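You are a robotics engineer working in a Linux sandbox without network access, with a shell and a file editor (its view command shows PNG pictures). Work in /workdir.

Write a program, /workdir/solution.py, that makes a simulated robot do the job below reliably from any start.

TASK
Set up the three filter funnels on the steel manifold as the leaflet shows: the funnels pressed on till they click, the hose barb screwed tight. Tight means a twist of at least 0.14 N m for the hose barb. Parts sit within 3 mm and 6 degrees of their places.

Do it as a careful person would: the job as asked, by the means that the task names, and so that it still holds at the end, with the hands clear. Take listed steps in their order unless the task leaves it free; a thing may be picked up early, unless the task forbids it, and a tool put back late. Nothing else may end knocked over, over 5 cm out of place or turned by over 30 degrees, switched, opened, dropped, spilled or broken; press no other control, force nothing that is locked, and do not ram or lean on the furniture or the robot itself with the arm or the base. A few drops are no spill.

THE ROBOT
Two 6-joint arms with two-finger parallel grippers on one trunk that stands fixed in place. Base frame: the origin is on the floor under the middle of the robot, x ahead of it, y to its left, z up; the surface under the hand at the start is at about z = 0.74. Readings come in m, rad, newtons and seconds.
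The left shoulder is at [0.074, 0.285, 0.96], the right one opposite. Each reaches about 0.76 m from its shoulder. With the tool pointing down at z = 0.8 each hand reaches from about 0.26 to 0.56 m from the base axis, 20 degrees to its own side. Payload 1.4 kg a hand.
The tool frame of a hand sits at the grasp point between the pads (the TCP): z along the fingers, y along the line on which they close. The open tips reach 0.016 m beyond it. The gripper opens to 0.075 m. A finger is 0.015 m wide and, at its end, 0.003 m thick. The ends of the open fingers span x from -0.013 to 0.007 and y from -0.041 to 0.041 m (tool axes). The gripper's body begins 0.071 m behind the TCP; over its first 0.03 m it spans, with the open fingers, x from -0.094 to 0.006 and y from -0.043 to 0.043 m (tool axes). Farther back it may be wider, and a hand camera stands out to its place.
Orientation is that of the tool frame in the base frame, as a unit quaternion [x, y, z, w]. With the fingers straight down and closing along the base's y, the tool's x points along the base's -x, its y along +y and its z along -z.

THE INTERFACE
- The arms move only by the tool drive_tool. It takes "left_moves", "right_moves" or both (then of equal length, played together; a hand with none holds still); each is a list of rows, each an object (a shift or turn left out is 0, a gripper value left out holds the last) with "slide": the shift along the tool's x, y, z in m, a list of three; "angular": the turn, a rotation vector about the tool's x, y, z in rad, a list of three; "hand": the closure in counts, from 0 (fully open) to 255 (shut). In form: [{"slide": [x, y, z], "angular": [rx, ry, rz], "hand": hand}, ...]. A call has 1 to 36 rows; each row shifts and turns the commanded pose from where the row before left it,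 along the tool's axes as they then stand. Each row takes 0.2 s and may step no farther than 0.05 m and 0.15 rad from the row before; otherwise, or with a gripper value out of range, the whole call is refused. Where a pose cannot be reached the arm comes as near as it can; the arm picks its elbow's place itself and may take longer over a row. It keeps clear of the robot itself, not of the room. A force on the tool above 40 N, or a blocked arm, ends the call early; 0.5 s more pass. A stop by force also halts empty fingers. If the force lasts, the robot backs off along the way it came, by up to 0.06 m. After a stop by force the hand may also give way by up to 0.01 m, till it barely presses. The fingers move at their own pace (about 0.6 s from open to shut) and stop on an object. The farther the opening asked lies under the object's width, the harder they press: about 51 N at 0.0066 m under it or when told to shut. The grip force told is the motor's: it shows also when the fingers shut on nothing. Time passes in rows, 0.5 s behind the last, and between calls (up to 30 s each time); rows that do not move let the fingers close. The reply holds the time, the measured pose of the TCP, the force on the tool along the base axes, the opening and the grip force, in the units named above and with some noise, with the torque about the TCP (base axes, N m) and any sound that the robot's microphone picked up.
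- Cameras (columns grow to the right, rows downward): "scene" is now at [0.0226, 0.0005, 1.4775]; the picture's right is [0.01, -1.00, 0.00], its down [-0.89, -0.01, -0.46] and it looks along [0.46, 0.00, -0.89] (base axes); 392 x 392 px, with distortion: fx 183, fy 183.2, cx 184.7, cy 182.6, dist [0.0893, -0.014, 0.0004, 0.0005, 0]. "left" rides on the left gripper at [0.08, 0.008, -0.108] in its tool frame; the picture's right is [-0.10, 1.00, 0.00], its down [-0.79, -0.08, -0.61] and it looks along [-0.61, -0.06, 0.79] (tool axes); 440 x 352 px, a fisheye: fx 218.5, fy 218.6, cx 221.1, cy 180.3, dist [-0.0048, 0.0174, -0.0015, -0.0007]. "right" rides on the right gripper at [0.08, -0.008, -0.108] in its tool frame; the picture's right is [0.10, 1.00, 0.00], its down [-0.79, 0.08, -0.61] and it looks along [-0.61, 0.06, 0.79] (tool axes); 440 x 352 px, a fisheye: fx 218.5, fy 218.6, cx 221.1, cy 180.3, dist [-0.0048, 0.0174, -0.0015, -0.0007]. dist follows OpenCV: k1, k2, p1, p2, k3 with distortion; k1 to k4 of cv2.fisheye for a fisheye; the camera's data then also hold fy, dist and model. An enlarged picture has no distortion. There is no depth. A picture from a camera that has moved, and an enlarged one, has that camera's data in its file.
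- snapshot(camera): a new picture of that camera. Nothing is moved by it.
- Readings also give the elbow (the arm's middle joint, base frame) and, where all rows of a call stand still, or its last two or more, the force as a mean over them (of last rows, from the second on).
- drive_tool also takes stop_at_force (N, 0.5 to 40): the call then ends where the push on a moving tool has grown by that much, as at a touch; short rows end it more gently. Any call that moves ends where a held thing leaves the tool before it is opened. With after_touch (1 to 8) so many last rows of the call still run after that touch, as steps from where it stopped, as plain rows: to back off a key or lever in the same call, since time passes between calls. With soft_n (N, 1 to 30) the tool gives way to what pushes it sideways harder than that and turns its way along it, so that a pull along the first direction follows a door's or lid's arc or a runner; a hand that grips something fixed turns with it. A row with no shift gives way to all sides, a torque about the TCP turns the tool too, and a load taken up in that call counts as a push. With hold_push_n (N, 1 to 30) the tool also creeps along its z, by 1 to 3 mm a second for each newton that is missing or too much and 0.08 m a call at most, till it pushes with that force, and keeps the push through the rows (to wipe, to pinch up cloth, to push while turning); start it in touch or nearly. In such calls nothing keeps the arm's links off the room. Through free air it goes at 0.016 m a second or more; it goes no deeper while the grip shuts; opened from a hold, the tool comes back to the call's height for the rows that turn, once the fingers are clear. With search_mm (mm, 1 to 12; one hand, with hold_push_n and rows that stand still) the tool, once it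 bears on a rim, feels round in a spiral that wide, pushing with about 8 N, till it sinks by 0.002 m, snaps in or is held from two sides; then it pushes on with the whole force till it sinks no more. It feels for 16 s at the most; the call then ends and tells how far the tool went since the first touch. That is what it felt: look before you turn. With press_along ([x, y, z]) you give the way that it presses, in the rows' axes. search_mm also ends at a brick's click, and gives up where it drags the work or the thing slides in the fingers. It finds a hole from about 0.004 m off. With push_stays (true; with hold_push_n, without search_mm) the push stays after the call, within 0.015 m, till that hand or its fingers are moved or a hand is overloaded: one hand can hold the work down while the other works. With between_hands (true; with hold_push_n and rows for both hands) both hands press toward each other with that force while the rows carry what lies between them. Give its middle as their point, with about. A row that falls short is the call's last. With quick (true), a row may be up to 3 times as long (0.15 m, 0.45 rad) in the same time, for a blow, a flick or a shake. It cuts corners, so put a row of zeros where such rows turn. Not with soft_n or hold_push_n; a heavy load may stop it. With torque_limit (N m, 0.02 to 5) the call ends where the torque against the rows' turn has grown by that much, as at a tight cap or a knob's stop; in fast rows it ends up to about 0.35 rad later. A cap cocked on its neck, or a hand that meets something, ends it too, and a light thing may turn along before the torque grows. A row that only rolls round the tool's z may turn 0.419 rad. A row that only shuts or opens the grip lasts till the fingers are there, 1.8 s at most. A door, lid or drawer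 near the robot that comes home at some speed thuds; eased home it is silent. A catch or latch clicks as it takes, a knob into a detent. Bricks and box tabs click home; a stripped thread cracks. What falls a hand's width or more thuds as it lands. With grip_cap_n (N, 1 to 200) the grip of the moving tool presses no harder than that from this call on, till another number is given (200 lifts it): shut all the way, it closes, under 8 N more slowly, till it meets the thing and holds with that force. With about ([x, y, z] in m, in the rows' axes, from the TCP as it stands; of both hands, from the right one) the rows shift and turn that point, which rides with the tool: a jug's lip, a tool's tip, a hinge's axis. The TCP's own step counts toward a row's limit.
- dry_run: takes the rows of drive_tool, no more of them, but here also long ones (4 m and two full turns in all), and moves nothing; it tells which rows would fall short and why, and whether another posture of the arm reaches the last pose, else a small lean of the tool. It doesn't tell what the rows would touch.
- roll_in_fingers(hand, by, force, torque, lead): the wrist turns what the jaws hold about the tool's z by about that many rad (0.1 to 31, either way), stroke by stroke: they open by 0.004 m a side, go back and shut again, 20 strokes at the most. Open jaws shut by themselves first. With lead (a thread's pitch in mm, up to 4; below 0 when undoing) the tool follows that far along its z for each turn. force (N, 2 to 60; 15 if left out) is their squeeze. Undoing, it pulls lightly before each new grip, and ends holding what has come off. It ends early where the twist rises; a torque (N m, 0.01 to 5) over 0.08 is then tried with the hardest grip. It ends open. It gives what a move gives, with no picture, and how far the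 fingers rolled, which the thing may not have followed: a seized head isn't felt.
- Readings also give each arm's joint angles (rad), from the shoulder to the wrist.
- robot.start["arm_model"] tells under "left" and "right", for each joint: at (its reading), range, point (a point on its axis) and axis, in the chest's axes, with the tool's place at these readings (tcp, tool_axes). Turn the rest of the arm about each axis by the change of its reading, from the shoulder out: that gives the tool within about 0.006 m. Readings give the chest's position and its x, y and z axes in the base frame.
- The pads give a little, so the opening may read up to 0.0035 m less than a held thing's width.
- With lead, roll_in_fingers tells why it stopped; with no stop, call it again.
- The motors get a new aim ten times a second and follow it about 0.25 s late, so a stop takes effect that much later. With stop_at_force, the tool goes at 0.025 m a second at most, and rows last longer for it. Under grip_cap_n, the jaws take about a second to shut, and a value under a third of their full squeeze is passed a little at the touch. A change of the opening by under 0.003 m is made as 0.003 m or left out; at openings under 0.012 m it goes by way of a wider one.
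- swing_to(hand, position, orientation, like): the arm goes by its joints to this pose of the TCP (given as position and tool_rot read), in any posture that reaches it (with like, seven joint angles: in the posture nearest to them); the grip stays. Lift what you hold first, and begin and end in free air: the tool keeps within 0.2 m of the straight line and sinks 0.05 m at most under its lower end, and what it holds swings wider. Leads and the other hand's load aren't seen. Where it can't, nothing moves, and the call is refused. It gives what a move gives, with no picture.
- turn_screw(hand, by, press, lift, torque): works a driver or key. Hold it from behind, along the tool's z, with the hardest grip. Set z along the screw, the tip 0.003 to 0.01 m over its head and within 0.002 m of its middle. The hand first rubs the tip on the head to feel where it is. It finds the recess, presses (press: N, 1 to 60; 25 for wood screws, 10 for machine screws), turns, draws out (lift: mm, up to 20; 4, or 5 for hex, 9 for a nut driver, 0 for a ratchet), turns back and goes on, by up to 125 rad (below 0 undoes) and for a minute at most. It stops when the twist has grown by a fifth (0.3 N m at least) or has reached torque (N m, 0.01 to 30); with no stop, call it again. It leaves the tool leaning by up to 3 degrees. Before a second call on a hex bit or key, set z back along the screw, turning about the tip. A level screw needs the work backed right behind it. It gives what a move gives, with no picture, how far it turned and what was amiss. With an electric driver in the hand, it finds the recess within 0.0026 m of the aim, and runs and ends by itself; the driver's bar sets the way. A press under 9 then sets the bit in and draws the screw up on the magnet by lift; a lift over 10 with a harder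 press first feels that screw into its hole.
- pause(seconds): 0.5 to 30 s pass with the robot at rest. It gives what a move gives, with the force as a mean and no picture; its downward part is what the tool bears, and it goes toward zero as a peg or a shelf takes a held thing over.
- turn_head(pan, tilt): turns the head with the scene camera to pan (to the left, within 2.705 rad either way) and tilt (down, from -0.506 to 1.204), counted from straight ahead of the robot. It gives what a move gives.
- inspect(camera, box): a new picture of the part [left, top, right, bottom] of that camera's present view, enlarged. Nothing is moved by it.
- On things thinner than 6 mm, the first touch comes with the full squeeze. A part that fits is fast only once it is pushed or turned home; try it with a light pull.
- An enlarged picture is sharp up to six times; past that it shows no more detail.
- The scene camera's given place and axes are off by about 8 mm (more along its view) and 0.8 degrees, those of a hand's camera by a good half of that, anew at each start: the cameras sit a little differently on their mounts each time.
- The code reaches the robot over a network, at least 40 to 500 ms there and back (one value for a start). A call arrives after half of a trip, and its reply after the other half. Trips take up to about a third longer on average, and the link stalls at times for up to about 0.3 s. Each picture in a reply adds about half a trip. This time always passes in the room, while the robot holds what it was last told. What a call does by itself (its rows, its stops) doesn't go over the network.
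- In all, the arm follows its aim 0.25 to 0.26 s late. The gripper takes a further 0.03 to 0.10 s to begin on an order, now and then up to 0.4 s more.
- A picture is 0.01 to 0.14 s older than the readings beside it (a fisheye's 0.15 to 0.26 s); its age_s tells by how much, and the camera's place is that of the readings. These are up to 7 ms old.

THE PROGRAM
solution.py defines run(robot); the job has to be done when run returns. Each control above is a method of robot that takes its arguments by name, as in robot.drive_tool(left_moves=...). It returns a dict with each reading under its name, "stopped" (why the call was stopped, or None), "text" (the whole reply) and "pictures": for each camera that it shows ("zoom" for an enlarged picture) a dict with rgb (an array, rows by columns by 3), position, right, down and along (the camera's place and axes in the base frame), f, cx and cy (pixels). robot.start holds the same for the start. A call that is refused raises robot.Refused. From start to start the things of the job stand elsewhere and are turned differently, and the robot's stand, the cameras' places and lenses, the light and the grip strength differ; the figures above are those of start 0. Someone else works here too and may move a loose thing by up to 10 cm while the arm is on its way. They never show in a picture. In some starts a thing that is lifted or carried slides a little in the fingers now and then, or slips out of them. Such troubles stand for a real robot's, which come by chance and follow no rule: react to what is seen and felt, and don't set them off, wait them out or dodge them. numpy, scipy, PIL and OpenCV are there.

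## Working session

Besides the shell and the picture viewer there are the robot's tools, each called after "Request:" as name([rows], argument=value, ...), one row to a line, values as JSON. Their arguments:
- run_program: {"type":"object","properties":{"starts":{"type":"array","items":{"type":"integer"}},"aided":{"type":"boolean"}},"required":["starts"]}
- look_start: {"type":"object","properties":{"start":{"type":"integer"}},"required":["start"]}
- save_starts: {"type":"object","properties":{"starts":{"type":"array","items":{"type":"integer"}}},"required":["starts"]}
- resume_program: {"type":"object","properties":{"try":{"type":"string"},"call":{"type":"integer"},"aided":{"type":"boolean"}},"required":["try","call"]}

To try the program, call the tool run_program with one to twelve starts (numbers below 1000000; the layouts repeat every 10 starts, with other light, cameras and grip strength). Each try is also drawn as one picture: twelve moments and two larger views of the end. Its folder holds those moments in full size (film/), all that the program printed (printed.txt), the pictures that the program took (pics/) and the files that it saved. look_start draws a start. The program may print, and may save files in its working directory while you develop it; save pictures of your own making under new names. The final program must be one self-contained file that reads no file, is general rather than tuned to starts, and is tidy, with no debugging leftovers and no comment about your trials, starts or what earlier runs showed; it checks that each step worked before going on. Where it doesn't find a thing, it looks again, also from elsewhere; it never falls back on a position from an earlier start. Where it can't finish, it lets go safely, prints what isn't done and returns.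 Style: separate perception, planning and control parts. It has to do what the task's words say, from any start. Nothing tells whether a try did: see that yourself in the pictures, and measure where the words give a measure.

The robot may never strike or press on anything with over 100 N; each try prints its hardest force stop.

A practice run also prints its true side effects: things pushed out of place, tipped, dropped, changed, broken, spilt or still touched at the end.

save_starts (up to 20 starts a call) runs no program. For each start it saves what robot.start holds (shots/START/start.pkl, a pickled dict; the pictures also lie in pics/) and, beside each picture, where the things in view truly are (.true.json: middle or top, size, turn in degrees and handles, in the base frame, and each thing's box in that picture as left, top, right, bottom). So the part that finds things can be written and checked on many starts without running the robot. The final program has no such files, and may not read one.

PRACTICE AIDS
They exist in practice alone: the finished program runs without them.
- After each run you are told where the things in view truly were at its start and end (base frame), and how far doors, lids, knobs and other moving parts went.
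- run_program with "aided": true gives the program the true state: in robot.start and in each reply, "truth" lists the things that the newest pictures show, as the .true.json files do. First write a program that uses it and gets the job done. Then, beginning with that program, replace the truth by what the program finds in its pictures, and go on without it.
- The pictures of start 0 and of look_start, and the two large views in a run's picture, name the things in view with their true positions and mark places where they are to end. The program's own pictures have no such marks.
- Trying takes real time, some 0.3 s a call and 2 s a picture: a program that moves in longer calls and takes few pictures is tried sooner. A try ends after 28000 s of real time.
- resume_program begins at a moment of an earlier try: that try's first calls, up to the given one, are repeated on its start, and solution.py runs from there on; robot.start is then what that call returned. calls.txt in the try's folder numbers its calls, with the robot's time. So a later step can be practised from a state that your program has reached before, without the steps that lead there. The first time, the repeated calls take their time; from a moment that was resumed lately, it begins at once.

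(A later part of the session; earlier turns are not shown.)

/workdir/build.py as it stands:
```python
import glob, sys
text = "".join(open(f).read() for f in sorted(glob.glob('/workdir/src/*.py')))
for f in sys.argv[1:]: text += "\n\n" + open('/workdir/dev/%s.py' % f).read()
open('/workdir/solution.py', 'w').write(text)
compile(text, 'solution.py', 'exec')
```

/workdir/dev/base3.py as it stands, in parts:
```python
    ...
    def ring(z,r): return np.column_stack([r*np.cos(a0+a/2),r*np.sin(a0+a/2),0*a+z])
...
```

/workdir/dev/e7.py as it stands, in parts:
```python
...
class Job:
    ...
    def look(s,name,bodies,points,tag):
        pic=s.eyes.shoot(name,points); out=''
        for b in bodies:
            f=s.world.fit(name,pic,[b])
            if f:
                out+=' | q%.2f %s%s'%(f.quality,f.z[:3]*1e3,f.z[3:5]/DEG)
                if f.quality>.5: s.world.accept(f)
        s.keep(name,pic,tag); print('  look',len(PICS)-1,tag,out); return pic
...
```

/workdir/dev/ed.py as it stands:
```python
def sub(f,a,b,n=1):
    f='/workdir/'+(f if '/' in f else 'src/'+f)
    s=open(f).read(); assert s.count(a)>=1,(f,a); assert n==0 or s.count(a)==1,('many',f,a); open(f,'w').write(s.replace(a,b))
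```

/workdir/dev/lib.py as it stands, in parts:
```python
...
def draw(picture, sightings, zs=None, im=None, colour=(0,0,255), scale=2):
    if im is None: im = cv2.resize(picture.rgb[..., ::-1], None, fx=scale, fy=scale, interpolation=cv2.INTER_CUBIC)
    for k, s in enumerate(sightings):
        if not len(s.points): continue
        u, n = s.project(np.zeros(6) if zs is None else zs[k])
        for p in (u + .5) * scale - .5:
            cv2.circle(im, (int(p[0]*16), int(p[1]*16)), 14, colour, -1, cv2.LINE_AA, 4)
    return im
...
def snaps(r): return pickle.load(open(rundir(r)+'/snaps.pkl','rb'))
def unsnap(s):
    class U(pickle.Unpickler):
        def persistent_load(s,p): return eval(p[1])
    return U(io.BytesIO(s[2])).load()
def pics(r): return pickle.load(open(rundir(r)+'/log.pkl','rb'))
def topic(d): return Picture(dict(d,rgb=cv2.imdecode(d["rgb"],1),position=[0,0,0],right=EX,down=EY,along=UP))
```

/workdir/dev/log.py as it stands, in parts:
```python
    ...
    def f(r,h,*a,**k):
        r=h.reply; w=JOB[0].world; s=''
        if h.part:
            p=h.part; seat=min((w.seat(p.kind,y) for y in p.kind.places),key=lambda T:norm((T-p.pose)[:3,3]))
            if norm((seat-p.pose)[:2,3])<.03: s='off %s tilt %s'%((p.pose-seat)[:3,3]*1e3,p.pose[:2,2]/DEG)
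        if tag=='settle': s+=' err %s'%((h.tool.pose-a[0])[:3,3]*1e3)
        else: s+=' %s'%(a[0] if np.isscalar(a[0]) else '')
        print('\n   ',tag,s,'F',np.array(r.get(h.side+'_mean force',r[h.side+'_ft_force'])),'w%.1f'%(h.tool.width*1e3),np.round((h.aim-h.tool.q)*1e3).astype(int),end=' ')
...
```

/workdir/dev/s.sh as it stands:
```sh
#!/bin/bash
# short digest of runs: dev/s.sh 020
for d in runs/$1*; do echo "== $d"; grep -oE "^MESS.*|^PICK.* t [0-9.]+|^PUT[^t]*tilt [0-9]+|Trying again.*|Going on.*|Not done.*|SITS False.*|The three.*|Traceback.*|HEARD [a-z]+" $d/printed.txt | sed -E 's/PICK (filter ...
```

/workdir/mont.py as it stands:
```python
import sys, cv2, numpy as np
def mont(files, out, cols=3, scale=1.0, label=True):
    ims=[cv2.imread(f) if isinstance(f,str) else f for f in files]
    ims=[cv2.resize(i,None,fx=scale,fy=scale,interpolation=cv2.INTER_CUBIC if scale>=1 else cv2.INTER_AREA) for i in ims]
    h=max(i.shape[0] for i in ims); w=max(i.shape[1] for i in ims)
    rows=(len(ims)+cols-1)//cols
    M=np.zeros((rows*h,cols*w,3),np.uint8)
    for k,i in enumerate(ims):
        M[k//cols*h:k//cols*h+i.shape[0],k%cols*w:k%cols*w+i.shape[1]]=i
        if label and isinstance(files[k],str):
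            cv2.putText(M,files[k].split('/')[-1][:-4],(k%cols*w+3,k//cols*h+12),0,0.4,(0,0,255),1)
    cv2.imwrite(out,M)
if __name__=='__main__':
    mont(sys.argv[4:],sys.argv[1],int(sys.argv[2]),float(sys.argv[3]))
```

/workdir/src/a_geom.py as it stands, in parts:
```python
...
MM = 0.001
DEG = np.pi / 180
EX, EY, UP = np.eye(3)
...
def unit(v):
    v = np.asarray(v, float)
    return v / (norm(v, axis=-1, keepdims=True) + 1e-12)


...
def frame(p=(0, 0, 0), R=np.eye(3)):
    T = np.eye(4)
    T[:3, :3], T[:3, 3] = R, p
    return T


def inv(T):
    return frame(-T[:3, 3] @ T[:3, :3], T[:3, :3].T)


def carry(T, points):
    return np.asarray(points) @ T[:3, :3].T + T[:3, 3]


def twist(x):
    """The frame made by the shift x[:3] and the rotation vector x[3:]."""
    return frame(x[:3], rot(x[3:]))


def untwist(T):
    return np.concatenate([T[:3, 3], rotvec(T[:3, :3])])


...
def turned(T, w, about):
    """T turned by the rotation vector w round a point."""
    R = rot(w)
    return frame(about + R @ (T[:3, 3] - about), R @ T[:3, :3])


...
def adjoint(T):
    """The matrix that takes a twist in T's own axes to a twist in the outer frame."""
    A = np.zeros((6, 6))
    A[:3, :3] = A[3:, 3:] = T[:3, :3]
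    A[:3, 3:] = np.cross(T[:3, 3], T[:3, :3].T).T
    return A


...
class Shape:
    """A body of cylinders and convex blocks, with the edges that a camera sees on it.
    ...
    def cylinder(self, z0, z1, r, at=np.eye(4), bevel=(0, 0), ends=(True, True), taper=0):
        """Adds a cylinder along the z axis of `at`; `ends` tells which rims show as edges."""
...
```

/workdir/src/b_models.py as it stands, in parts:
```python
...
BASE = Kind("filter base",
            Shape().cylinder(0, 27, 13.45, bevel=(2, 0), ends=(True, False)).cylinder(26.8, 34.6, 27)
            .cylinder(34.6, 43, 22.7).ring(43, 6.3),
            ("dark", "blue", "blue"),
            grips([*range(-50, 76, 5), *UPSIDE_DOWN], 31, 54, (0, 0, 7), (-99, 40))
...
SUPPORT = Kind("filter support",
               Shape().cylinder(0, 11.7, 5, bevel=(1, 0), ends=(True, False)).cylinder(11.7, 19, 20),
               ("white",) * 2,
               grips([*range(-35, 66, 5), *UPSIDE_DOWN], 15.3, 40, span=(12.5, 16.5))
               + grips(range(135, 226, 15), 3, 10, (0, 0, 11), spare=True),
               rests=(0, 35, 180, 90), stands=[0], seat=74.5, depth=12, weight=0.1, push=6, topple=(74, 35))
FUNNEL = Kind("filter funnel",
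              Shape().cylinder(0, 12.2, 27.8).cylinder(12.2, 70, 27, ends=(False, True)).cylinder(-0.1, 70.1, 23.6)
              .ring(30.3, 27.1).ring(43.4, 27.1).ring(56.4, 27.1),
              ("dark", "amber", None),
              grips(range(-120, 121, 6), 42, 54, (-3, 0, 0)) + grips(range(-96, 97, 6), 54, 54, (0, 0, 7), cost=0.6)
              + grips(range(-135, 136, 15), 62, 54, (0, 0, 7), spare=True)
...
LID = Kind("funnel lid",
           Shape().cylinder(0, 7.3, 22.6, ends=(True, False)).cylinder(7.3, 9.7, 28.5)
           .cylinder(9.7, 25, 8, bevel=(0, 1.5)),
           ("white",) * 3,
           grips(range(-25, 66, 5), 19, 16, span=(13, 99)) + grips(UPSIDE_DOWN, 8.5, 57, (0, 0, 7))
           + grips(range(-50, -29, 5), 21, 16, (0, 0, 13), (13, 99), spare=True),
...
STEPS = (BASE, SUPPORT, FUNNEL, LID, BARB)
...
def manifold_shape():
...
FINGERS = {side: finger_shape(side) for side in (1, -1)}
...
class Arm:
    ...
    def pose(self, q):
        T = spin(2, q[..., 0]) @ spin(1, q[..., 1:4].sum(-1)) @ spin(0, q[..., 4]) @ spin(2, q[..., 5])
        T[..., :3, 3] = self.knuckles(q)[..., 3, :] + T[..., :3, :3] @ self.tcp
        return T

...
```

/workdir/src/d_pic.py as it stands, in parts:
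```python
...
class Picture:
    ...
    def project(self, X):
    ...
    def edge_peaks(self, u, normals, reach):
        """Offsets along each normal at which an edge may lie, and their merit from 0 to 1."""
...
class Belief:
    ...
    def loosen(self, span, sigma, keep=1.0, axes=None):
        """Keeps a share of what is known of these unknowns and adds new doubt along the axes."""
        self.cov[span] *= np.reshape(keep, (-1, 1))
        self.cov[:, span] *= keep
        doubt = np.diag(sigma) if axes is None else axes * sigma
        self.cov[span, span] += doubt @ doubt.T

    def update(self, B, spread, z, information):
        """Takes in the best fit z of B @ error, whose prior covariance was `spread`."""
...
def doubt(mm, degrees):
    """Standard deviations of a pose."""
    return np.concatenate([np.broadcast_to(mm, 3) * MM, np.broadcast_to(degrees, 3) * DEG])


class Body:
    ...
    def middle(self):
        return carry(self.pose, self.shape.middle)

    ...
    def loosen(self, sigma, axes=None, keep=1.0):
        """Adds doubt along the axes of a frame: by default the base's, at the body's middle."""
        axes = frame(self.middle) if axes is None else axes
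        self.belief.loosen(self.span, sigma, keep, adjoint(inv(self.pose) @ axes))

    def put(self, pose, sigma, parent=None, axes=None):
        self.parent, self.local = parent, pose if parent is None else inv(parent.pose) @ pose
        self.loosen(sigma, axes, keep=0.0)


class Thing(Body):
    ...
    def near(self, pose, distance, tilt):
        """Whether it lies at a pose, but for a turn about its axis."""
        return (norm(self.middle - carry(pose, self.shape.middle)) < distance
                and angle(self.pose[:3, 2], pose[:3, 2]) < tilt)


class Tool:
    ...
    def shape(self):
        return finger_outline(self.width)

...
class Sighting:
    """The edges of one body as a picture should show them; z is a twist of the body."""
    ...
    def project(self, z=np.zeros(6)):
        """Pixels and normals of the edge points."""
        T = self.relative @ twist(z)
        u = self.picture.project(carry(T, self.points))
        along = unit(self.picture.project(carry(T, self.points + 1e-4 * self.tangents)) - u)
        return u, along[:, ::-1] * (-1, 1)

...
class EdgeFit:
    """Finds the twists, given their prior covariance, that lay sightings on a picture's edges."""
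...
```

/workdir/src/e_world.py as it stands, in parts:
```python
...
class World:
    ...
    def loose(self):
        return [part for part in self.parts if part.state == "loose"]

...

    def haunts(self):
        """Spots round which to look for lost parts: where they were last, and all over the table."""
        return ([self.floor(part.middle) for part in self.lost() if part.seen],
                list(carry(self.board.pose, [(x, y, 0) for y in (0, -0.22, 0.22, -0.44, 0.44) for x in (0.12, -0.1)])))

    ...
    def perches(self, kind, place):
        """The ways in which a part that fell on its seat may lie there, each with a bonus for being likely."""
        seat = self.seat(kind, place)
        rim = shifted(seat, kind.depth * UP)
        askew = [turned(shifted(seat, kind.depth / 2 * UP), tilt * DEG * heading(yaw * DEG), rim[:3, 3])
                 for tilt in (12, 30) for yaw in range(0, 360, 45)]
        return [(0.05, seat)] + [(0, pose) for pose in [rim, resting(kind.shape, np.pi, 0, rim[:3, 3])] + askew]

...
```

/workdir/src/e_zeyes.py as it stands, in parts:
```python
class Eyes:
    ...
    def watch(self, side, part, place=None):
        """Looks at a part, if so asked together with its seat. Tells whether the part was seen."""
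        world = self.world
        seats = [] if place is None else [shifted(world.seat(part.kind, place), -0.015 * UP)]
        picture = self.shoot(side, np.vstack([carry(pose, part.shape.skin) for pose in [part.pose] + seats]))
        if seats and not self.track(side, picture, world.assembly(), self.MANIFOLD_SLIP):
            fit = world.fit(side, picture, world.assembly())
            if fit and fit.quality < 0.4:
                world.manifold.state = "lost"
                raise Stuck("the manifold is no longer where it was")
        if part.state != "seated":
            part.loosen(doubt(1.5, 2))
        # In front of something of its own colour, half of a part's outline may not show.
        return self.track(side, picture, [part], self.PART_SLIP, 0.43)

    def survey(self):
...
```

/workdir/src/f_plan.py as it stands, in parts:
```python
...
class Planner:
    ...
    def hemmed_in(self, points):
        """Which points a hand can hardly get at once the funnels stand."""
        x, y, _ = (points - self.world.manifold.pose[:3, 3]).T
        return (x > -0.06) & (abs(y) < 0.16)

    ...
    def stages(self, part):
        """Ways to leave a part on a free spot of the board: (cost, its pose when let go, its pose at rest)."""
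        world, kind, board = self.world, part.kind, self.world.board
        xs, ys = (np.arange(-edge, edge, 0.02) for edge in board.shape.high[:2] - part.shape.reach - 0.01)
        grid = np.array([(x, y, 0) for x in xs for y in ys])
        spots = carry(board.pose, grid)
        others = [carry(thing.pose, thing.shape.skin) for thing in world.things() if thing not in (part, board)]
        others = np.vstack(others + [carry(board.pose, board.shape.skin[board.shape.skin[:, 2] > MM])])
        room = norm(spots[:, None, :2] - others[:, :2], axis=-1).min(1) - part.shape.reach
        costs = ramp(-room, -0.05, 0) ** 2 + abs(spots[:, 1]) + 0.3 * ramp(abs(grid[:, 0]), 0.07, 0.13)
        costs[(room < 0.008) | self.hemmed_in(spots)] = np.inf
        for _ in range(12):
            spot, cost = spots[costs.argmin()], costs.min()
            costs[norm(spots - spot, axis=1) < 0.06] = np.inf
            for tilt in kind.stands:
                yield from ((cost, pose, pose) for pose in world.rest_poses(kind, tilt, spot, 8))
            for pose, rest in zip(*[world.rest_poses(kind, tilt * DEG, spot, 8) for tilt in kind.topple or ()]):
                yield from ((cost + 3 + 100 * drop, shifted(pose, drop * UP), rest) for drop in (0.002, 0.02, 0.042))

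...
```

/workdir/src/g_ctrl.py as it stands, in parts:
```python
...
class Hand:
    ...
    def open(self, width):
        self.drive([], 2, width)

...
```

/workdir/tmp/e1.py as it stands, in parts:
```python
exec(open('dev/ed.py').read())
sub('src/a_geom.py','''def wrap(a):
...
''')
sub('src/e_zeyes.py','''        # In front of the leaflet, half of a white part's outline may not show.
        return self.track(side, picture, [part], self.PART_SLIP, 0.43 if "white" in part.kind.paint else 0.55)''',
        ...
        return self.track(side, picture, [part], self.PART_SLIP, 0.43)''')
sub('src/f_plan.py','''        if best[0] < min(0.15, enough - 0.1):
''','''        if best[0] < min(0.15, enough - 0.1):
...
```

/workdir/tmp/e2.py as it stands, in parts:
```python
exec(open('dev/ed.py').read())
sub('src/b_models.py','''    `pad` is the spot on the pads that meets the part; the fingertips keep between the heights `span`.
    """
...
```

View /workdir/tmp/a.png

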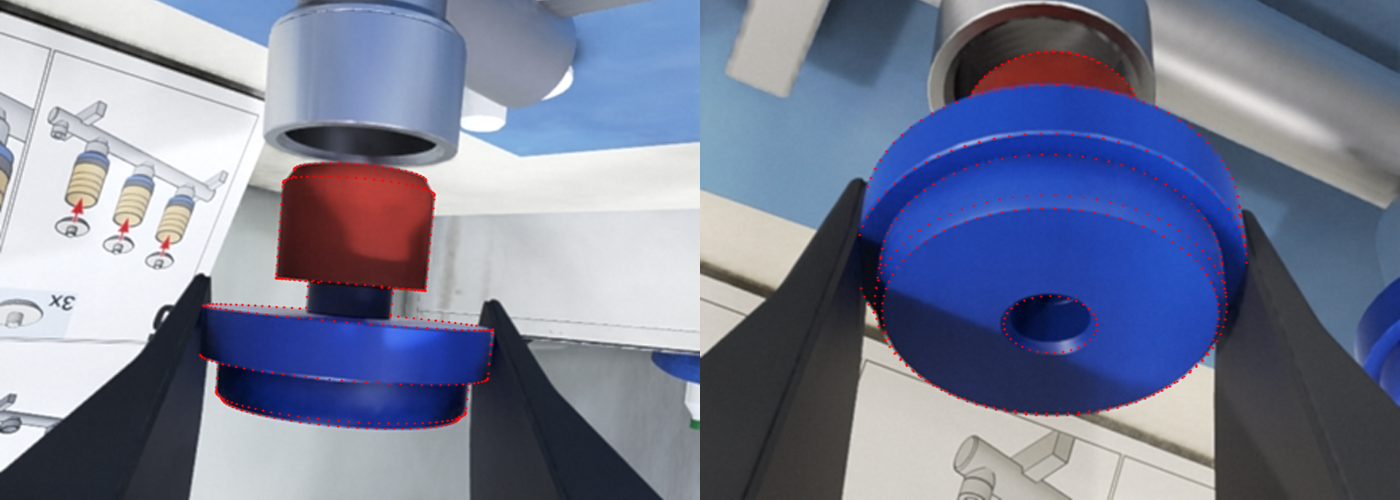

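```bash
cd /workdir && cat > dev/look.py <<'EOF'
exec(open('/workdir/dev/lib.py').read())
def held(name,runs):
    data=[]
    for r in runs:
        for i,p in enumerate(pics(r)):
            h=[T for n_,s,T in p['things'] if n_==name and s=='held']
            if h and not p['model'] and p['name']!='scene':
                e=carry(inv(h[0]),p['cam'][:3,3]); T,wd=p['tools'][p['name']]
                data.append([p,p['cam'],h[0],[(s,T@frame(k*wd/2*EY)) for k,s in FINGERS.items()],r[-3:]+':%d'%i,e,h[0]])
    return sorted(data,key=lambda d:d[5][2])
if __name__=='__main__' and 'look' in sys.argv[0]:
    rows=[]
    for K in (SUPPORT,LID,FUNNEL):
        data=held(K.name,['031_start%d'%n for n in range(100,110)])
        print(K.name,len(data),[int(d[5][2]*1e3) for d in data[::5]])
        ims=[]
        for d in (data[0],data[len(data)*2//3]):
            pic=topic(d[0]); s=Sighting(pic,d[1],K.shape,d[2],d[3]); f=EdgeFit([s],np.diag(doubt(5,4)**2)); print(d[4],f.quality,f.z[:3]*1e3)
            im=draw(pic,[s],[f.z],scale=3); u=s.project(f.z)[0]*3; c=(u.min(0)+u.max(0))/2; h=np.ptp(u,axis=0).max()*.56
            ims.append(cv2.resize(cv2.getRectSubPix(im,(int(2*h),int(2*h)),tuple(c)),(560,560),interpolation=cv2.INTER_AREA))
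        rows.append(np.vstack(ims))
    cv2.imwrite('tmp/a.png',np.hstack(rows))
EOF
OMP_NUM_THREADS=1 timeout 560 python3 dev/look.py
```

```text
filter support 59 [42, 52, 63, 70, 83, 88, 94, 100, 101, 103, 106, 114]
105:62 0.6786110131346209 [-0.03 -0.01  0.  ]
100:46 0.8730776942041719 [ 0.06 -0.01 -0.04]
funnel lid 56 [-116, 33, 44, 47, 56, 58, 66, 69, 80, 83, 90, 103]
102:93 0.9420343677462759 [0.03 0.   0.06]
102:99 0.8746414394415759 [ 0.11 -0.   -0.04]
filter funnel 60 [-87, -18, -16, -9, -4, 8, 22, 29, 44, 90, 176, 179]
105:79 0.8647955868992893 [-0.   -0.   -0.01]
103:77 0.8340375905748739 [-1.06 -0.06  0.  ]
```

View /workdir/tmp/a.png

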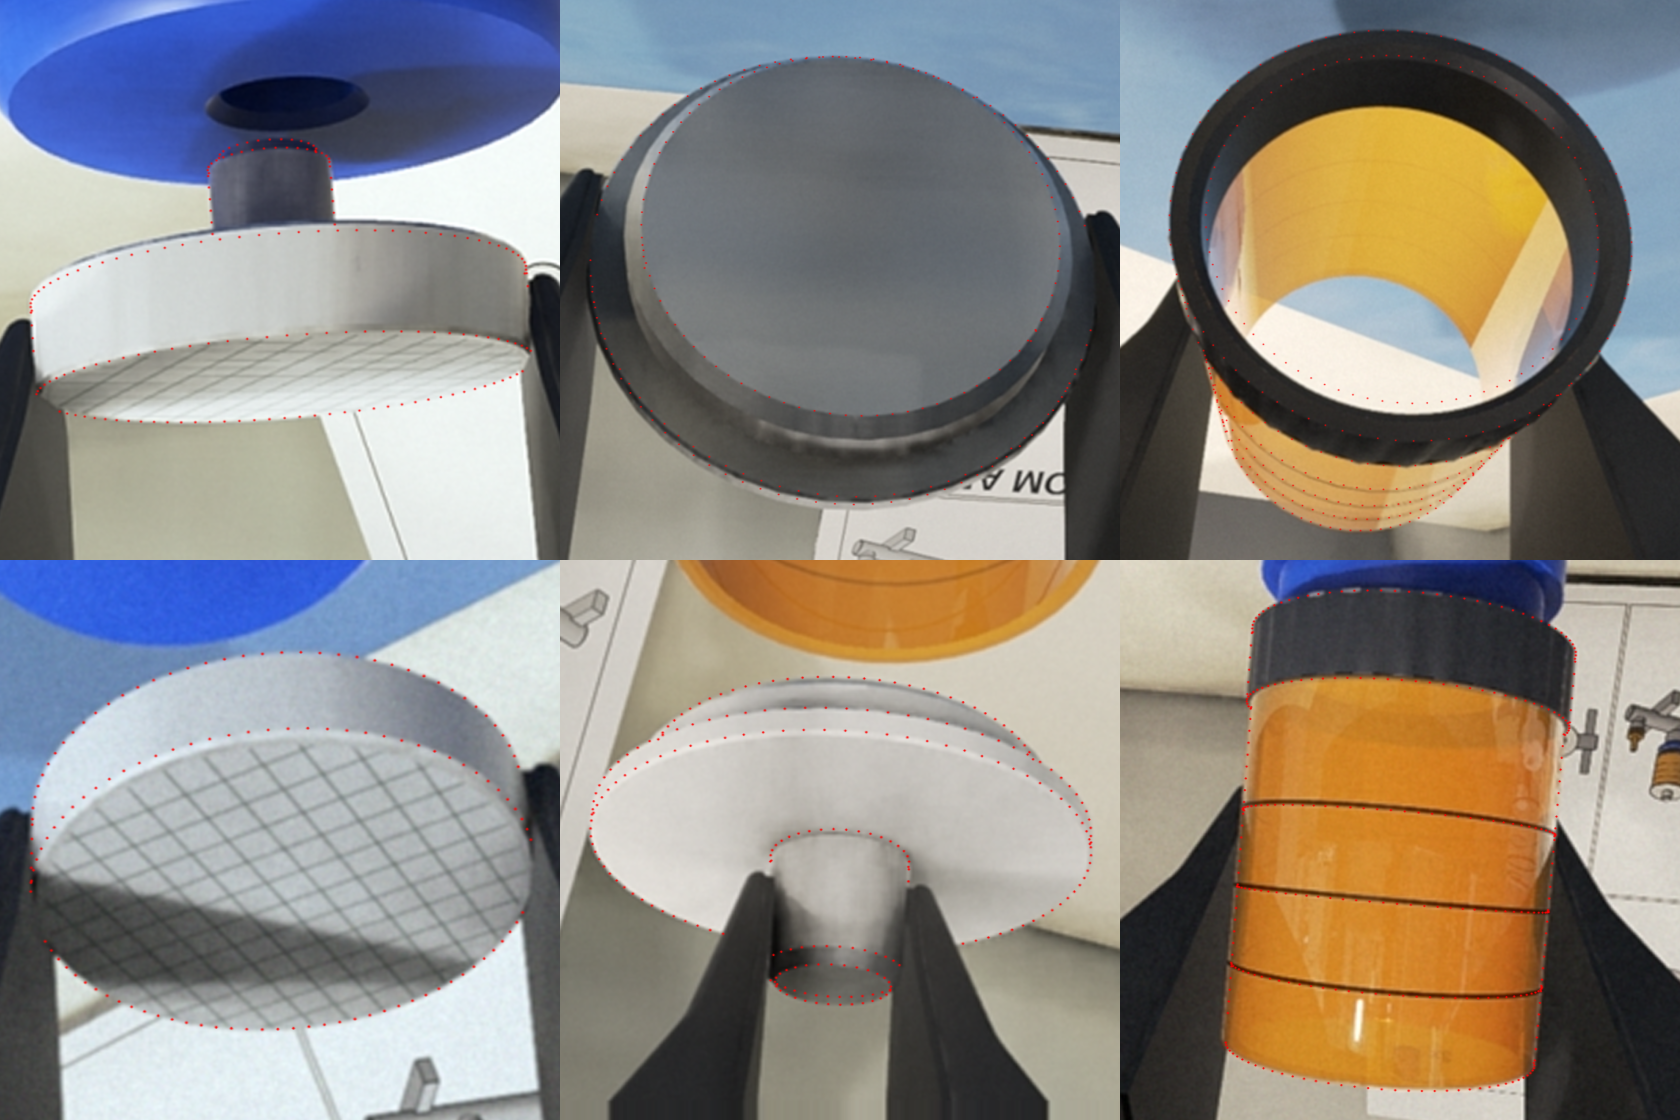

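```bash
cd /workdir && cat > dev/tune.py <<'EOF'
exec(open('/workdir/dev/look.py').read())
which=sys.argv[1]
K=globals()[which]
data=held(K.name,['031_start%d'%n for n in range(100,110)])[::2]
for d in data: d[0]=topic(d[0])
M=dict(
SUPPORT=(lambda z1=11.7,z2=19,rs=5,b=1,r=20:Shape().cylinder(0,z1,rs,bevel=(b,0),ends=(True,False)).cylinder(z1,z2,r),dict(z1=.25,z2=.25,rs=.1,b=.3)),
LID=(lambda z1=7.3,z2=9.7,rp=24.2,b=1.8,rk=8,bk=1.5,top=25:Shape().cylinder(0,z1,rp,bevel=(b,0),ends=(True,False)).cylinder(z1,z2,28.5).cylinder(z2,top,rk,bevel=(0,bk)),dict(rp=.25,b=.3,z1=.2,z2=.2,rk=.1,bk=.2,top=.2)),
FUNNEL=(lambda rc=28,zc=12.2,r=27,rb=24.5,z0=30.3,dz=13.05,b=0.4,top=70:Shape().cylinder(b,zc,rc).cylinder(zc,top,r,ends=(False,True)).cylinder(-0.1,top+.1,rb).ring(z0,r+.1).ring(z0+dz,r+.1).ring(z0+2*dz,r+.1),dict(rb=.35,rc=.15,zc=.25,z0=.25,dz=.1,b=.25,top=.25)),
BASE=(lambda b=2,zu=40.6,ru=23.6,rt=22.6,zd0=26,zd1=35,rh=6.3:Shape().cylinder(0,20,14,bevel=(b,0)).cylinder(20,zd0,8,ends=(False,False)).cylinder(zd0,zd1,27).cylinder(zd1,zu,ru,ends=(True,False)).cylinder(zu,43,rt,ends=(False,True)).ring(43,rh),dict(rt=.2,ru=.15,zu=.5,b=.25,zd0=.2,zd1=.2,rh=.15)))
mk,steps=M[which]
import inspect
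kw={k:v.default for k,v in inspect.signature(mk).parameters.items()}
def ev(sh,move=False,sig=(2,1.5)):
    out=[]
    for d in data:
        pic,cam,T,scr,tag,e,T0=d
        s=Sighting(pic,cam,sh,T,scr); f=EdgeFit([s],np.diag(doubt(*sig)**2)); z=untwist(inv(T0)@T@twist(f.z))
        u,n=s.project(f.z); off,mer=pic.edge_peaks(u,n,3); near=(mer*np.exp(-.5*(off/.8)**2)).max(1)
        out.append([f.quality*100,near.mean()*100,z[:2]@unit(e[:2])*1e3,z[2]*1e3])
        if move: d[2]=T@twist(f.z)
    return np.r_[np.mean(out,0),np.std(out,0)[2:]]
print(which,'old',ev(K.shape))
for it in range(2):
    print('new',ev(mk(**kw),move=True,sig=(5,4)))
    for k,st in steps.items():
        r=[(ev(mk(**{**kw,k:kw[k]+d*st})),kw[k]+d*st) for d in (-1,0,1)]
        kw[k]=round(max(r,key=lambda x:x[0][1])[1],2)
    print(kw,ev(mk(**kw)),flush=True)
EOF
export OMP_NUM_THREADS=1; (python3 dev/tune.py SUPPORT; python3 dev/tune.py FUNNEL) > tmp/o1 2>&1 & (python3 dev/tune.py LID; python3 dev/tune.py BASE) > tmp/o2 2>&1; wait; cat tmp/o1 tmp/o2
```

```text
SUPPORT old [84.89 56.43 -0.09 -0.04  0.19  0.08]
new [84.22 56.22 -0.21 -0.09  0.36  0.17]
{'z1': 11.7, 'z2': 19.0, 'rs': 4.9, 'b': 1.3, 'r': 20} [85.59 57.52 -0.02 -0.04  0.22  0.1 ]
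new [84.83 56.94  0.11  0.01  0.31  0.09]
{'z1': 11.7, 'z2': 19.0, 'rs': 4.9, 'b': 1.3, 'r': 20} [85.16 57.29  0.05 -0.02  0.27  0.11]
FUNNEL old [87.17 57.32 -0.06  0.01  0.18  0.07]
new [88.4  58.94  0.17 -0.17  0.36  0.13]
{'rc': 27.85, 'zc': 12.45, 'r': 27, 'rb': 24.15, 'z0': 30.05, 'dz': 13.05, 'b': 0.4, 'top': 70.0} [89.8  62.22  0.54 -0.15  0.5   0.19]
new [89.74 62.17  0.59 -0.14  0.55  0.23]
{'rc': 27.7, 'zc': 12.2, 'r': 27, 'rb': 24.15, 'z0': 30.05, 'dz': 13.05, 'b': 0.4, 'top': 70.0} [89.74 63.59  0.71 -0.17  0.52  0.24]
LID old [82.23 51.55 -0.03 -0.    0.07  0.02]
new [84.12 54.71  0.08 -0.04  0.21  0.24]
{'z1': 7.5, 'z2': 9.7, 'rp': 23.95, 'b': 1.8, 'rk': 8.0, 'bk': 1.5, 'top': 25.0} [83.95 56.02  0.52  0.04  0.24  0.41]
new [83.96 56.04  0.54  0.04  0.23  0.41]
{'z1': 7.5, 'z2': 9.7, 'rp': 23.95, 'b': 1.8, 'rk': 8.0, 'bk': 1.5, 'top': 25.0} [84.03 56.02  0.55  0.04  0.23  0.41]
BASE old [80.34 42.96  0.01  0.01  0.1   0.03]
new [89.33 58.27 -1.31 -0.27  1.05  0.11]
{'b': 2.0, 'zu': 41.1, 'ru': 23.75, 'rt': 22.6, 'zd0': 26.0, 'zd1': 35.0, 'rh': 6.45} [90.32 60.3  -1.42 -0.31  1.08  0.1 ]
new [90.46 60.29 -1.43 -0.31  1.07  0.1 ]
{'b': 2.0, 'zu': 41.6, 'ru': 23.75, 'rt': 22.6, 'zd0': 26.0, 'zd1': 35.0, 'rh': 6.6} [90.56 60.85 -1.43 -0.31  1.09  0.1 ]
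```

```bash
cd /workdir && cp -r src tmp/src_before_base && cat > /tmp/e.py <<'EOF'
exec(open('dev/ed.py').read())
sub('b_models.py','''            Shape().cylinder(0, 27, 13.45, bevel=(2, 0), ends=(True, False)).cylinder(26.8, 34.6, 27)
            .cylinder(34.6, 43, 22.7).ring(43, 6.3),
            ("dark", "blue", "blue"),''','''            Shape().cylinder(0, 20, 14, bevel=(2, 0)).cylinder(20, 26, 8, ends=(False, False)).cylinder(26, 35, 27)
            .cylinder(35, 43, 23.7, bevel=(0, 1.5), ends=(True, False)).ring(43, 22.6).ring(43, 6.5),
            ("dark", "blue", "blue", "blue"),''')
sub('b_models.py','''Shape().cylinder(0, 12.2, 27.8).cylinder(12.2, 70, 27, ends=(False, True)).cylinder(-0.1, 70.1, 23.6)
              .ring(30.3, 27.1).ring(43.4, 27.1).ring(56.4, 27.1),''','''Shape().cylinder(0, 12.2, 27.8).cylinder(12.2, 70, 27, ends=(False, True)).cylinder(-0.1, 70.1, 24.1)
              .ring(30.1, 27.1).ring(43.1, 27.1).ring(56.2, 27.1),''')
sub('b_models.py','''Shape().cylinder(0, 7.3, 22.6, ends=(True, False)).cylinder(7.3, 9.7, 28.5)''','''Shape().cylinder(0, 7.4, 23.9, bevel=(1.7, 0), ends=(True, False)).cylinder(7.4, 9.7, 28.5)''')
EOF
cat dev/ed.py; python3 /tmp/e.py; cat > dev/turn.py <<'EOF'
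exec(open('/workdir/dev/lib.py').read())
P=pics('032_start117'); ims=[]
ref=P[29]; loc=inv(ref['tools'][ref['name']][0])@[T for n,s,T in ref['things'] if s=='held'][0]
for i in range(29,38):
    p=P[i]
    if p['model'] or not [1 for n,s,T in p['things'] if s=='held']: continue
    T,wd=p['tools'][p['name']]; pose=T@loc; scr=[(s,T@frame(k*wd/2*EY)) for k,s in FINGERS.items()]+[(manifold_shape(),p['things'][0][2])]; pic=topic(p)
    out=[]
    for sig,ax in ((doubt(1.5,2),frame(carry(pose,BASE.shape.middle))),(doubt(5,8),frame(carry(pose,BASE.shape.middle))),(doubt(5,8)*3.5,frame(carry(pose,BASE.shape.middle))),(doubt((4,1,4),(2,8,2)),T),(doubt((4,1,4),(2,8,2))*3.5,T)):
        A=adjoint(inv(pose)@ax)*sig
        s=Sighting(pic,p['cam'],BASE.shape,pose,scr); f=EdgeFit([s],A@A.T+np.diag(doubt(1.5,2)**2))
        s2=Sighting(pic,p['cam'],BASE.shape,pose@twist(f.z),scr); f2=EdgeFit([s2],np.diag(doubt(1.5,2)**2))
        out.append('%.2f(%.2f) %3.0f'%(f.quality,f2.quality,f.z[4]/DEG))
    print(i,out)
EOF
OMP_NUM_THREADS=1 python3 dev/turn.py
```

```text
def sub(f,a,b,n=1):
    f='/workdir/'+(f if '/' in f else 'src/'+f)
    s=open(f).read(); assert s.count(a)>=1,(f,a); assert n==0 or s.count(a)==1,('many',f,a); open(f,'w').write(s.replace(a,b))
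29 ['0.80(0.81)   0', '0.80(0.80)   0', '0.80(0.80)   0', '0.79(0.80)   0', '0.80(0.80)   0']
30 ['0.78(0.78)   0', '0.78(0.78)   0', '0.78(0.78)   0', '0.78(0.78)   0', '0.78(0.78)   0']
31 ['0.79(0.80)   9', '0.80(0.80)   9', '0.77(0.81)   9', '0.79(0.80)   9', '0.79(0.80)   9']
32 ['0.31(0.29)   1', '0.33(0.31)   3', '0.33(0.33)   7', '0.31(0.33)   3', '0.32(0.33)   4']
34 ['0.24(0.27)   1', '0.34(0.42)  14', '0.30(0.35) -11', '0.31(0.37) -18', '0.37(0.47) -21']
37 ['0.20(0.21)  -2', '0.27(0.39) -13', '0.30(0.34) -19', '0.27(0.39) -13', '0.28(0.38) -16']
```

```bash
cd /workdir && sed -n '/pic 28 /,/pic 39 /p' runs/032_start117/printed.txt | cut -c1-200; cat dev/v1.py | head -20; OMP_NUM_THREADS=1 python3 dev/v1.py 032_start117 3 1 32 34 37
```

```text
   pic 28 right | all q0.82 s4 | all q0.84 s1 
   pic 29 right | fold q0.71 s4 | fold q0.72 s0 | base q0.62 s2 t0.92 [-2.8 -0.2  0.1] [-0.1 -0.7] | base q0.62 s0 t0.92 [-2.9 -0.2  0.1] [-0.1 -0.8] | base q0.62 s0 t0.92 [-2.9 -0.2  0.1] [-0.1 -0.8]
    settle off [-1.4  0.0 20.4] tilt [0.1 0.2] err [-1.3  0.1 -1.6] F [ 0.9 -0.1  0.2] w52.6 [-2 -3 -7 -7 -1 -1] 
    settle off [-1.7 -0.8 18.3] tilt [0.3 0.2] err [-1.5 -0.7 -3.7] F [-1.1 -0.3 -0.7] w52.6 [  1  -4 -12  -3  -1  -1] 
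    settle off [-0.2 -0.1 20.4] tilt [0.1 0.1] err [-0.2 -0.0 -1.6] F [-0.4  0.0  0.2] w52.6 [ 0 -6 -2 -6 -1  1] 
   pic 30 right | fold q0.76 s0 | fold q0.76 s0 | base q0.60 s0 t0.92 | base q0.61 s0 t0.92 | base q0.60 s0 t0.92 h 20.6 
    settle off [-0.5  0.1 13.3] tilt [ 0.2 -0.0] err [-0.4  0.1  0.8] F [-1.5 -0.4 -0.1] w52.4 [  0  -2   0 -13   3  -1] 
    settle off [ 2.1  2.8 13.3] tilt [-0.8 -1.0] err [ 1.6  2.2 13.2] F [-2.1 -0.8  2.0] w52.4 [ 3 15 -1 -5 10 -3] 
    settle off [-0.5 -0.3 22.4] tilt [0.4 0.1] err [-0.2 -0.3  0.4] F [-0.1  0.0 -0.1] w52.4 [  1  -5   7 -20   1  -2] 
   pic 31 right | fold q0.78 s1 | fold q0.78 s1 [0.5 0.8 0.3] [ 0.1 -0.1] | base q0.62 s17 t0.89 [-5.1 -0.8  0.4] [-1.4  7.7] | base q0.62 s1 t0.89 [-5.4 -0.8  0.4] [-1.6  8.1] | base q0.64 s0 t0.89 [
    settle off [ 0.4  0.4 12.7] tilt [-0.2 -0.1] err [0.3 0.3 0.2] F [ 0.6  2.0 -0.7] w52.2 [ 2 -5 -2 -5  3  0] 
    settle off [2.2 2.8 5.3] tilt [-0.8 -0.9] err [1.8 2.2 5.2] F [0.8 0.5 0.0] w52.1 [ 0 -2 -2 12  4 -4] 
    settle off [-0.1  0.3 21.3] tilt [-0.1 -0.2] err [-0.1  0.2 -0.7] F [-0.1  0.5 -1.3] w52.1 [-1 -4 -7  2 -3 -2] 
   pic 32 right | fold q0.76 s1 [-0.3  1.0  0.3] [ 0.1 -0.0] | fold q0.80 s3 [-3.2  0.6  0.3] [ 0.1 -0.0] | base q0.43 s11 t0.92 [-4.9 -0.8 -2.6] [-0.3  3.1] | base q0.49 s2 t0.92 [-8.0 -1.3 -3.0] [-1
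    settle off [ 0.2 -0.8 11.7] tilt [ 0.2 -0.0] err [ 0.3 -0.8 -0.8] F [-0.2 -0.3 -0.3] w52.1 [ 1 -5 -2 -9  2 -1] 
    settle off [ 2.8  1.7 11.1] tilt [-0.7 -0.6] err [ 2.3  1.3 11.1] F [-2.5 -2.9  2.9] w52.1 [ 1 11  3 -9  5 -1] Trying again: the filter base doesn't go into its seat.
 <snap 3>  <snap 4> 
INSERT 0.1 
   pic 33 right | all q0.80 s8 | all q0.80 s0 
   pic 34 right | fold q0.32 s0 | fold q0.52 s11 [-7.6 -5.1 -0.2] [-0.0  0.0] | fold q0.49 s1 [-8.4 -5.4 -0.1] [-0.0  0.0] | fold q0.32 s0 Trying again: the manifold is no longer where it was.
 <snap 5>  <snap 6> 
   pic 35 scene 
PUT [ 497.0 -180.8  759.9] tilt 62 
   pic 36 right | all q0.74 s35 | all q0.75 s3 
   pic 37 right | base q0.30 s1 t0.91 [-1.8 -0.5 -0.1] [-1.2  1.3] | base q0.30 s0 t0.90 [-2.0 -0.5 -0.2] [-1.1  1.5] | base q0.31 s0 t0.88 [-2.3 -0.5 -0.3] [-1.0  1.4] 
    settle  err [3.4 1.2 5.5] F [0.6 0.4 1.8] w52.1 [ 1  6  7 -2  6 -1]  <snap 7> 
PICK filter base right pitch 55 from0 [ 460.4 -269.5  769.9] t 167.5 
   pic 38 right | all q0.72 s17 | REVIEW base q0.25 sh1.00 | all q0.78 s1 
   pic 39 right 
exec(open('/workdir/dev/lib.py').read())
# v1.py run cols scale idx...   (negative scale: no overlay)
P=pickle.load(open(glob.glob('/workdir/runs/%s*'%sys.argv[1])[0]+'/log.pkl','rb'))
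SH={k.name:k.shape for k in STEPS}; SH.update(manifold=manifold_shape(),board=board_shape())
sc=float(sys.argv[3]); ims=[]
for i in sys.argv[4:]:
    d=P[int(i)]; p=Picture(dict(d,rgb=d["rgb"] if d["rgb"].ndim==3 else cv2.imdecode(d["rgb"],1),position=[0,0,0],right=EX,down=EY,along=UP))
    fing=[(sh,T@frame(e*w/2*EY)) for T,w in d['tools'].values() for e,sh in FINGERS.items()]
    S=[Sighting(p,d['cam'],SH[n],T,[(SH[m],U) for m,_,U in d['things'] if U is not T and m!='board']+fing,7) for n,_,T in d['things']] if sc>0 else []
    im=draw(p,S,scale=abs(sc)); cv2.putText(im,'%s %s'%(i,d['tag']),(3,14),0,.5,(0,160,0),1); ims.append(im)
mont(ims,'/workdir/tmp/a.png',int(sys.argv[2]))
```

View /workdir/tmp/a.png

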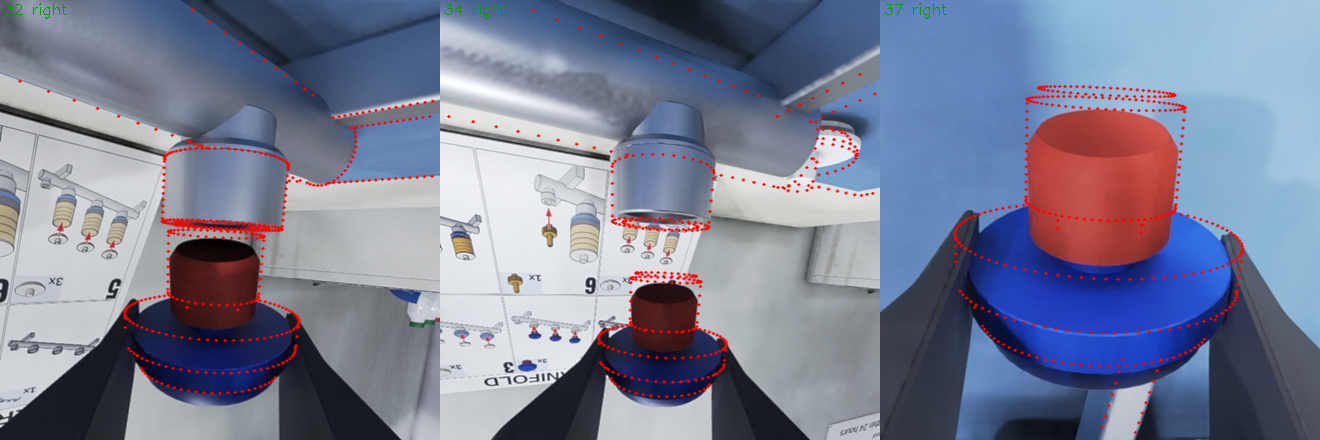

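```bash
cd /workdir && cat > dev/turn.py <<'EOF'
exec(open('/workdir/dev/lib.py').read())
SH={k.name:k.shape for k in STEPS}; SH.update(manifold=manifold_shape())
def scan(p,pose,name):
    T,wd=p['tools'][p['name']]; scr=[(s,T@frame(k*wd/2*EY)) for k,s in FINGERS.items()]+[(SH[n],U) for n,s,U in p['things'] if s in('seated',) or n=='manifold']; pic=topic(p)
    out=[]
    for t in (0,-36,-24,-12,12,24,36):
        g=turned(pose,t*DEG*T[:3,1],carry(T,[0,0,.007]))
        A=adjoint(inv(g)@frame(carry(g,SH[name].middle)))*doubt(3,4)
        s=Sighting(pic,p['cam'],SH[name],g,scr); f=EdgeFit([s],A@A.T); out.append(f.quality)
        if t==0 and f.quality>.66: return None
    return np.array(out)
P=pics('032_start117')
ref=P[29]; loc=inv(ref['tools'][ref['name']][0])@[T for n,s,T in ref['things'] if s=='held'][0]
for i in (32,34,37): print(i,scan(P[i],P[i]['tools'][P[i]['name']][0]@loc,'filter base'))
for r in ['031_start%d'%n for n in range(100,110)]:
    for i,p in enumerate(pics(r)):
        for n,s,T in p['things']:
            if s=='held' and not p['model'] and p['name']!='scene':
                o=scan(p,T,n)
                if o is not None: print(r,i,n,o)
EOF
OMP_NUM_THREADS=1 python3 dev/turn.py
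```

```text
32 [0.31 0.43 0.44 0.41 0.81 0.82 0.82]
34 [0.26 0.45 0.44 0.46 0.8  0.85 0.82]
37 [0.24 0.43 0.34 0.4  0.76 0.81 0.8 ]
031_start101 105 hose barb [0.65 0.4  0.49 0.43 0.65 0.44 0.36]
031_start103 103 hose barb [0.62 0.44 0.49 0.47 0.61 0.49 0.44]
031_start105 115 hose barb [0.6  0.45 0.43 0.38 0.61 0.44 0.39]
031_start108 104 hose barb [0.59 0.35 0.4  0.4  0.6  0.42 0.41]
```

```bash
cd /workdir && dev/s.sh 032 1800
```

```text
== runs/032_start110
 base left 40 from0 | t 45.8 MESS filter base perch | !!: MESS. | base right 45 from1 | t 198.5 !!: the filter base doesn't go into its seat. | base right 30 from1 | t 325.2 !!: something is in the way of the fingers at the filter base. | base right 30 from0 | t 353.3 !!: the filter base is no longer where it was. | base right 30 from47 | t 370.3 !!: something is in the way of the fingers at the filter base. !!: OOR(row 4: joint 4 at its end | base right 25 from46 | t 404.6 | base left -45 from61 | t 448.0 | support right 20 from1 | t 494.8 MESS filter support perch | !!: MESS. | support left 35 from0 | t 541.7 | support left 20 from1 | t 582.5 | support left 10 from1 | t 621.2 | funnel right 60 from91 | t 653.4 MESS filter funnel perch | !!: MESS. | funnel left 18 from0 | t 701.6 snap | funnel right 66 from99 | t 749.1 snap | funnel right -54 from91 | t 804.5 !!: the filter funnel is no longer where it was. | funnel right -96 from92 | t 818.2 PUT | tilt 91 | funnel right 54 from91 | t 876.2 snap | lid left 40 from1 | t 934.8 MESS funnel lid perch | !!: MESS. | lid right 45 from0 | t 974.2 | lid left 30 from1 | t 1009.2 | lid left 20 from1 | t 1051.0 | barb left -48 from90 | t 1092.5 PUT | tilt 90 | barb right 60 from91 | t 1150.7 MESS hose barb perch | !!: MESS. | barb right 60 from0 | t 1198.0 The three funnels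 are set up and the hose barb is tight. 

== runs/032_start113
 base right 40 from1 | t 38.3 | base right 30 from1 | t 74.4 MESS filter base perch | !!: MESS. | base right 50 from39 | t 108.1 | base right 15 from1 | t 152.1 !!: stopped in row 3 (right hand): the held thing left the tool | base right 15 from0 | t 175.6 | support left 20 from1 | t 213.3 | support left 35 from0 | t 256.8 MESS filter support perch | !!: MESS. | support right 20 from0 | t 289.8 | support left 25 from2 | t 326.7 | funnel right 72 from91 | t 368.7 snap | funnel right 78 from89 | t 458.4 snap | funnel right -108 from91 | t 527.5 PUT | tilt 91 | funnel right 54 from91 | t 586.2 MESS filter funnel perch | !!: MESS. | funnel right 18 from0 | t 624.3 snap | lid left 45 from1 | t 672.4 MESS funnel lid perch | !!: MESS. | lid right 25 from0 | t 715.0 | lid left 35 from2 | t 748.9 | lid left 20 from1 | t 787.9 | barb left -48 from91 | t 821.6 PUT | tilt 90 !!: stopped in row 8 (left hand): the held thing left the tool | barb left -66 from107 | t 882.3 PUT | tilt 90 | barb right 60 from90 | t 938.5 MESS hose barb perch | !!: MESS. | barb right 60 from0 | t 990.9 The three funnels are set up and the hose barb is tight. 

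== runs/032_start115
 funnel right 54 from82 | t 41.8 PUT | tilt 0 !!: no way was found to bring a funnel lid to its place. !!: no way was found to bring a funnel lid to its place. !!: no way was found to bring a funnel lid to its place. | base left 30 from1 | t 108.9 | base right 45 from1 | t 149.2 MESS filter base perch | !!: MESS. | base right 50 from1 | t 267.0 !!: the filter base doesn't go into its seat. !!: OOR(row 32: joint 4 at its end | Not done: dev time cap 

== runs/032_start117
 base left 40 from1 | t 40.1 MESS filter base perch | !!: MESS. | base right 60 from2 | t 77.4 !!: the filter base doesn't go into its seat. !!: the manifold is no longer where it was. PUT | tilt 62 | base right 55 from0 | t 167.5 | base right 45 from1 | t 224.6 | base right 70 from69 | t 281.9 !!: the filter base is no longer where it was. !!: a filter base wasn't found. !!: a filter base wasn't found. Not done: dev time cap 
```

```bash
cd /workdir && cat > /tmp/e.py <<'EOF'
exec(open('dev/ed.py').read())
sub('e_world.py','''    def haunts(self):''','''    def reorient(self, name, picture, part):
        """Finds a held part that has turned far between the pads, if it doesn't show as expected."""
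        tool, local, known = part.parent, part.local, self.belief.cov.copy()

        def quality(turn):
            part.put(tool.pose @ turned(local, turn * DEG * EY, 7 * MM * UP), doubt(3, 4), tool)
            fit = self.fit(name, picture, [part])
            return fit.quality if fit else 0

        unturned = quality(0)
        if unturned > 0.6 or quality(max((-36, -24, -12, 12, 24, 36), key=quality)) < max(unturned + 0.15, 0.6):
            part.local, self.belief.cov = local, known

    def haunts(self):''')
sub('e_zeyes.py','''        if part.state != "seated":
            part.loosen(doubt(1.5, 2))
''','''        if part.state != "seated":
            part.loosen(doubt(1.5, 2))
        if part.state == "held":
            world.reorient(side, picture, part)
''')
sub('e_world.py','''for tilt in (12, 30) for yaw''','''for tilt in (12, 28, 44) for yaw''')
sub('f_plan.py','''        costs[(room < 0.008) | self.hemmed_in(spots)] = np.inf
''','''        costs[(room < 0.008) | self.hemmed_in(spots)] = np.inf
        for other in world.loose():
            if other is not part and self.hemmed_in(other.middle):
                costs += 3 * (abs(spots[:, 1] - other.middle[1]) < 0.13)
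''')
EOF
python3 /tmp/e.py; grep -n "hemmed" src/*.py; OMP_NUM_THREADS=1 python3 - <<'EOF'
exec(open('/workdir/dev/lib.py').read())
for n in range(100,110):
    S=snaps('031_start%d'%n); 
    for s in S[:3]:
        j=unsnap(s)
        if len(j.world.loose())>10: break
    print(n,[(p.kind.name[-6:],(p.middle*1e3).round()[:2]) for p in j.world.loose() if j.planner.hemmed_in(p.middle)], j.world.manifold.pose[:2,3])
EOF
```

```text
src/f_plan.py:105:    def hemmed_in(self, points):
src/f_plan.py:111:        """A part to fetch before the work begins: one that may roll off the table, or one that would get hemmed in."""
src/f_plan.py:115:        hemmed = [part for part in loose if part.kind in (LID, BARB) and self.hemmed_in(part.middle)]
src/f_plan.py:116:        return next(iter(rolling + hemmed), None)
src/f_plan.py:128:        costs[(room < 0.008) | self.hemmed_in(spots)] = np.inf
src/f_plan.py:130:            if other is not part and self.hemmed_in(other.middle):
100 [] [0.48 0.05]
101 [] [ 0.48 -0.06]
102 [] [ 0.48 -0.06]
103 [] [0.48 0.05]
104 [] [ 0.48 -0.  ]
105 [('el lid', array([672.,  98.]))] [0.57 0.06]
106 [] [ 0.52 -0.  ]
107 [] [0.64 0.01]
108 [] [ 0.48 -0.04]
109 [] [ 0.48 -0.04]
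```

```bash
cd /workdir && python3 build.py log && awk 'length>120' src/*.py
```

```text
(no output)
```

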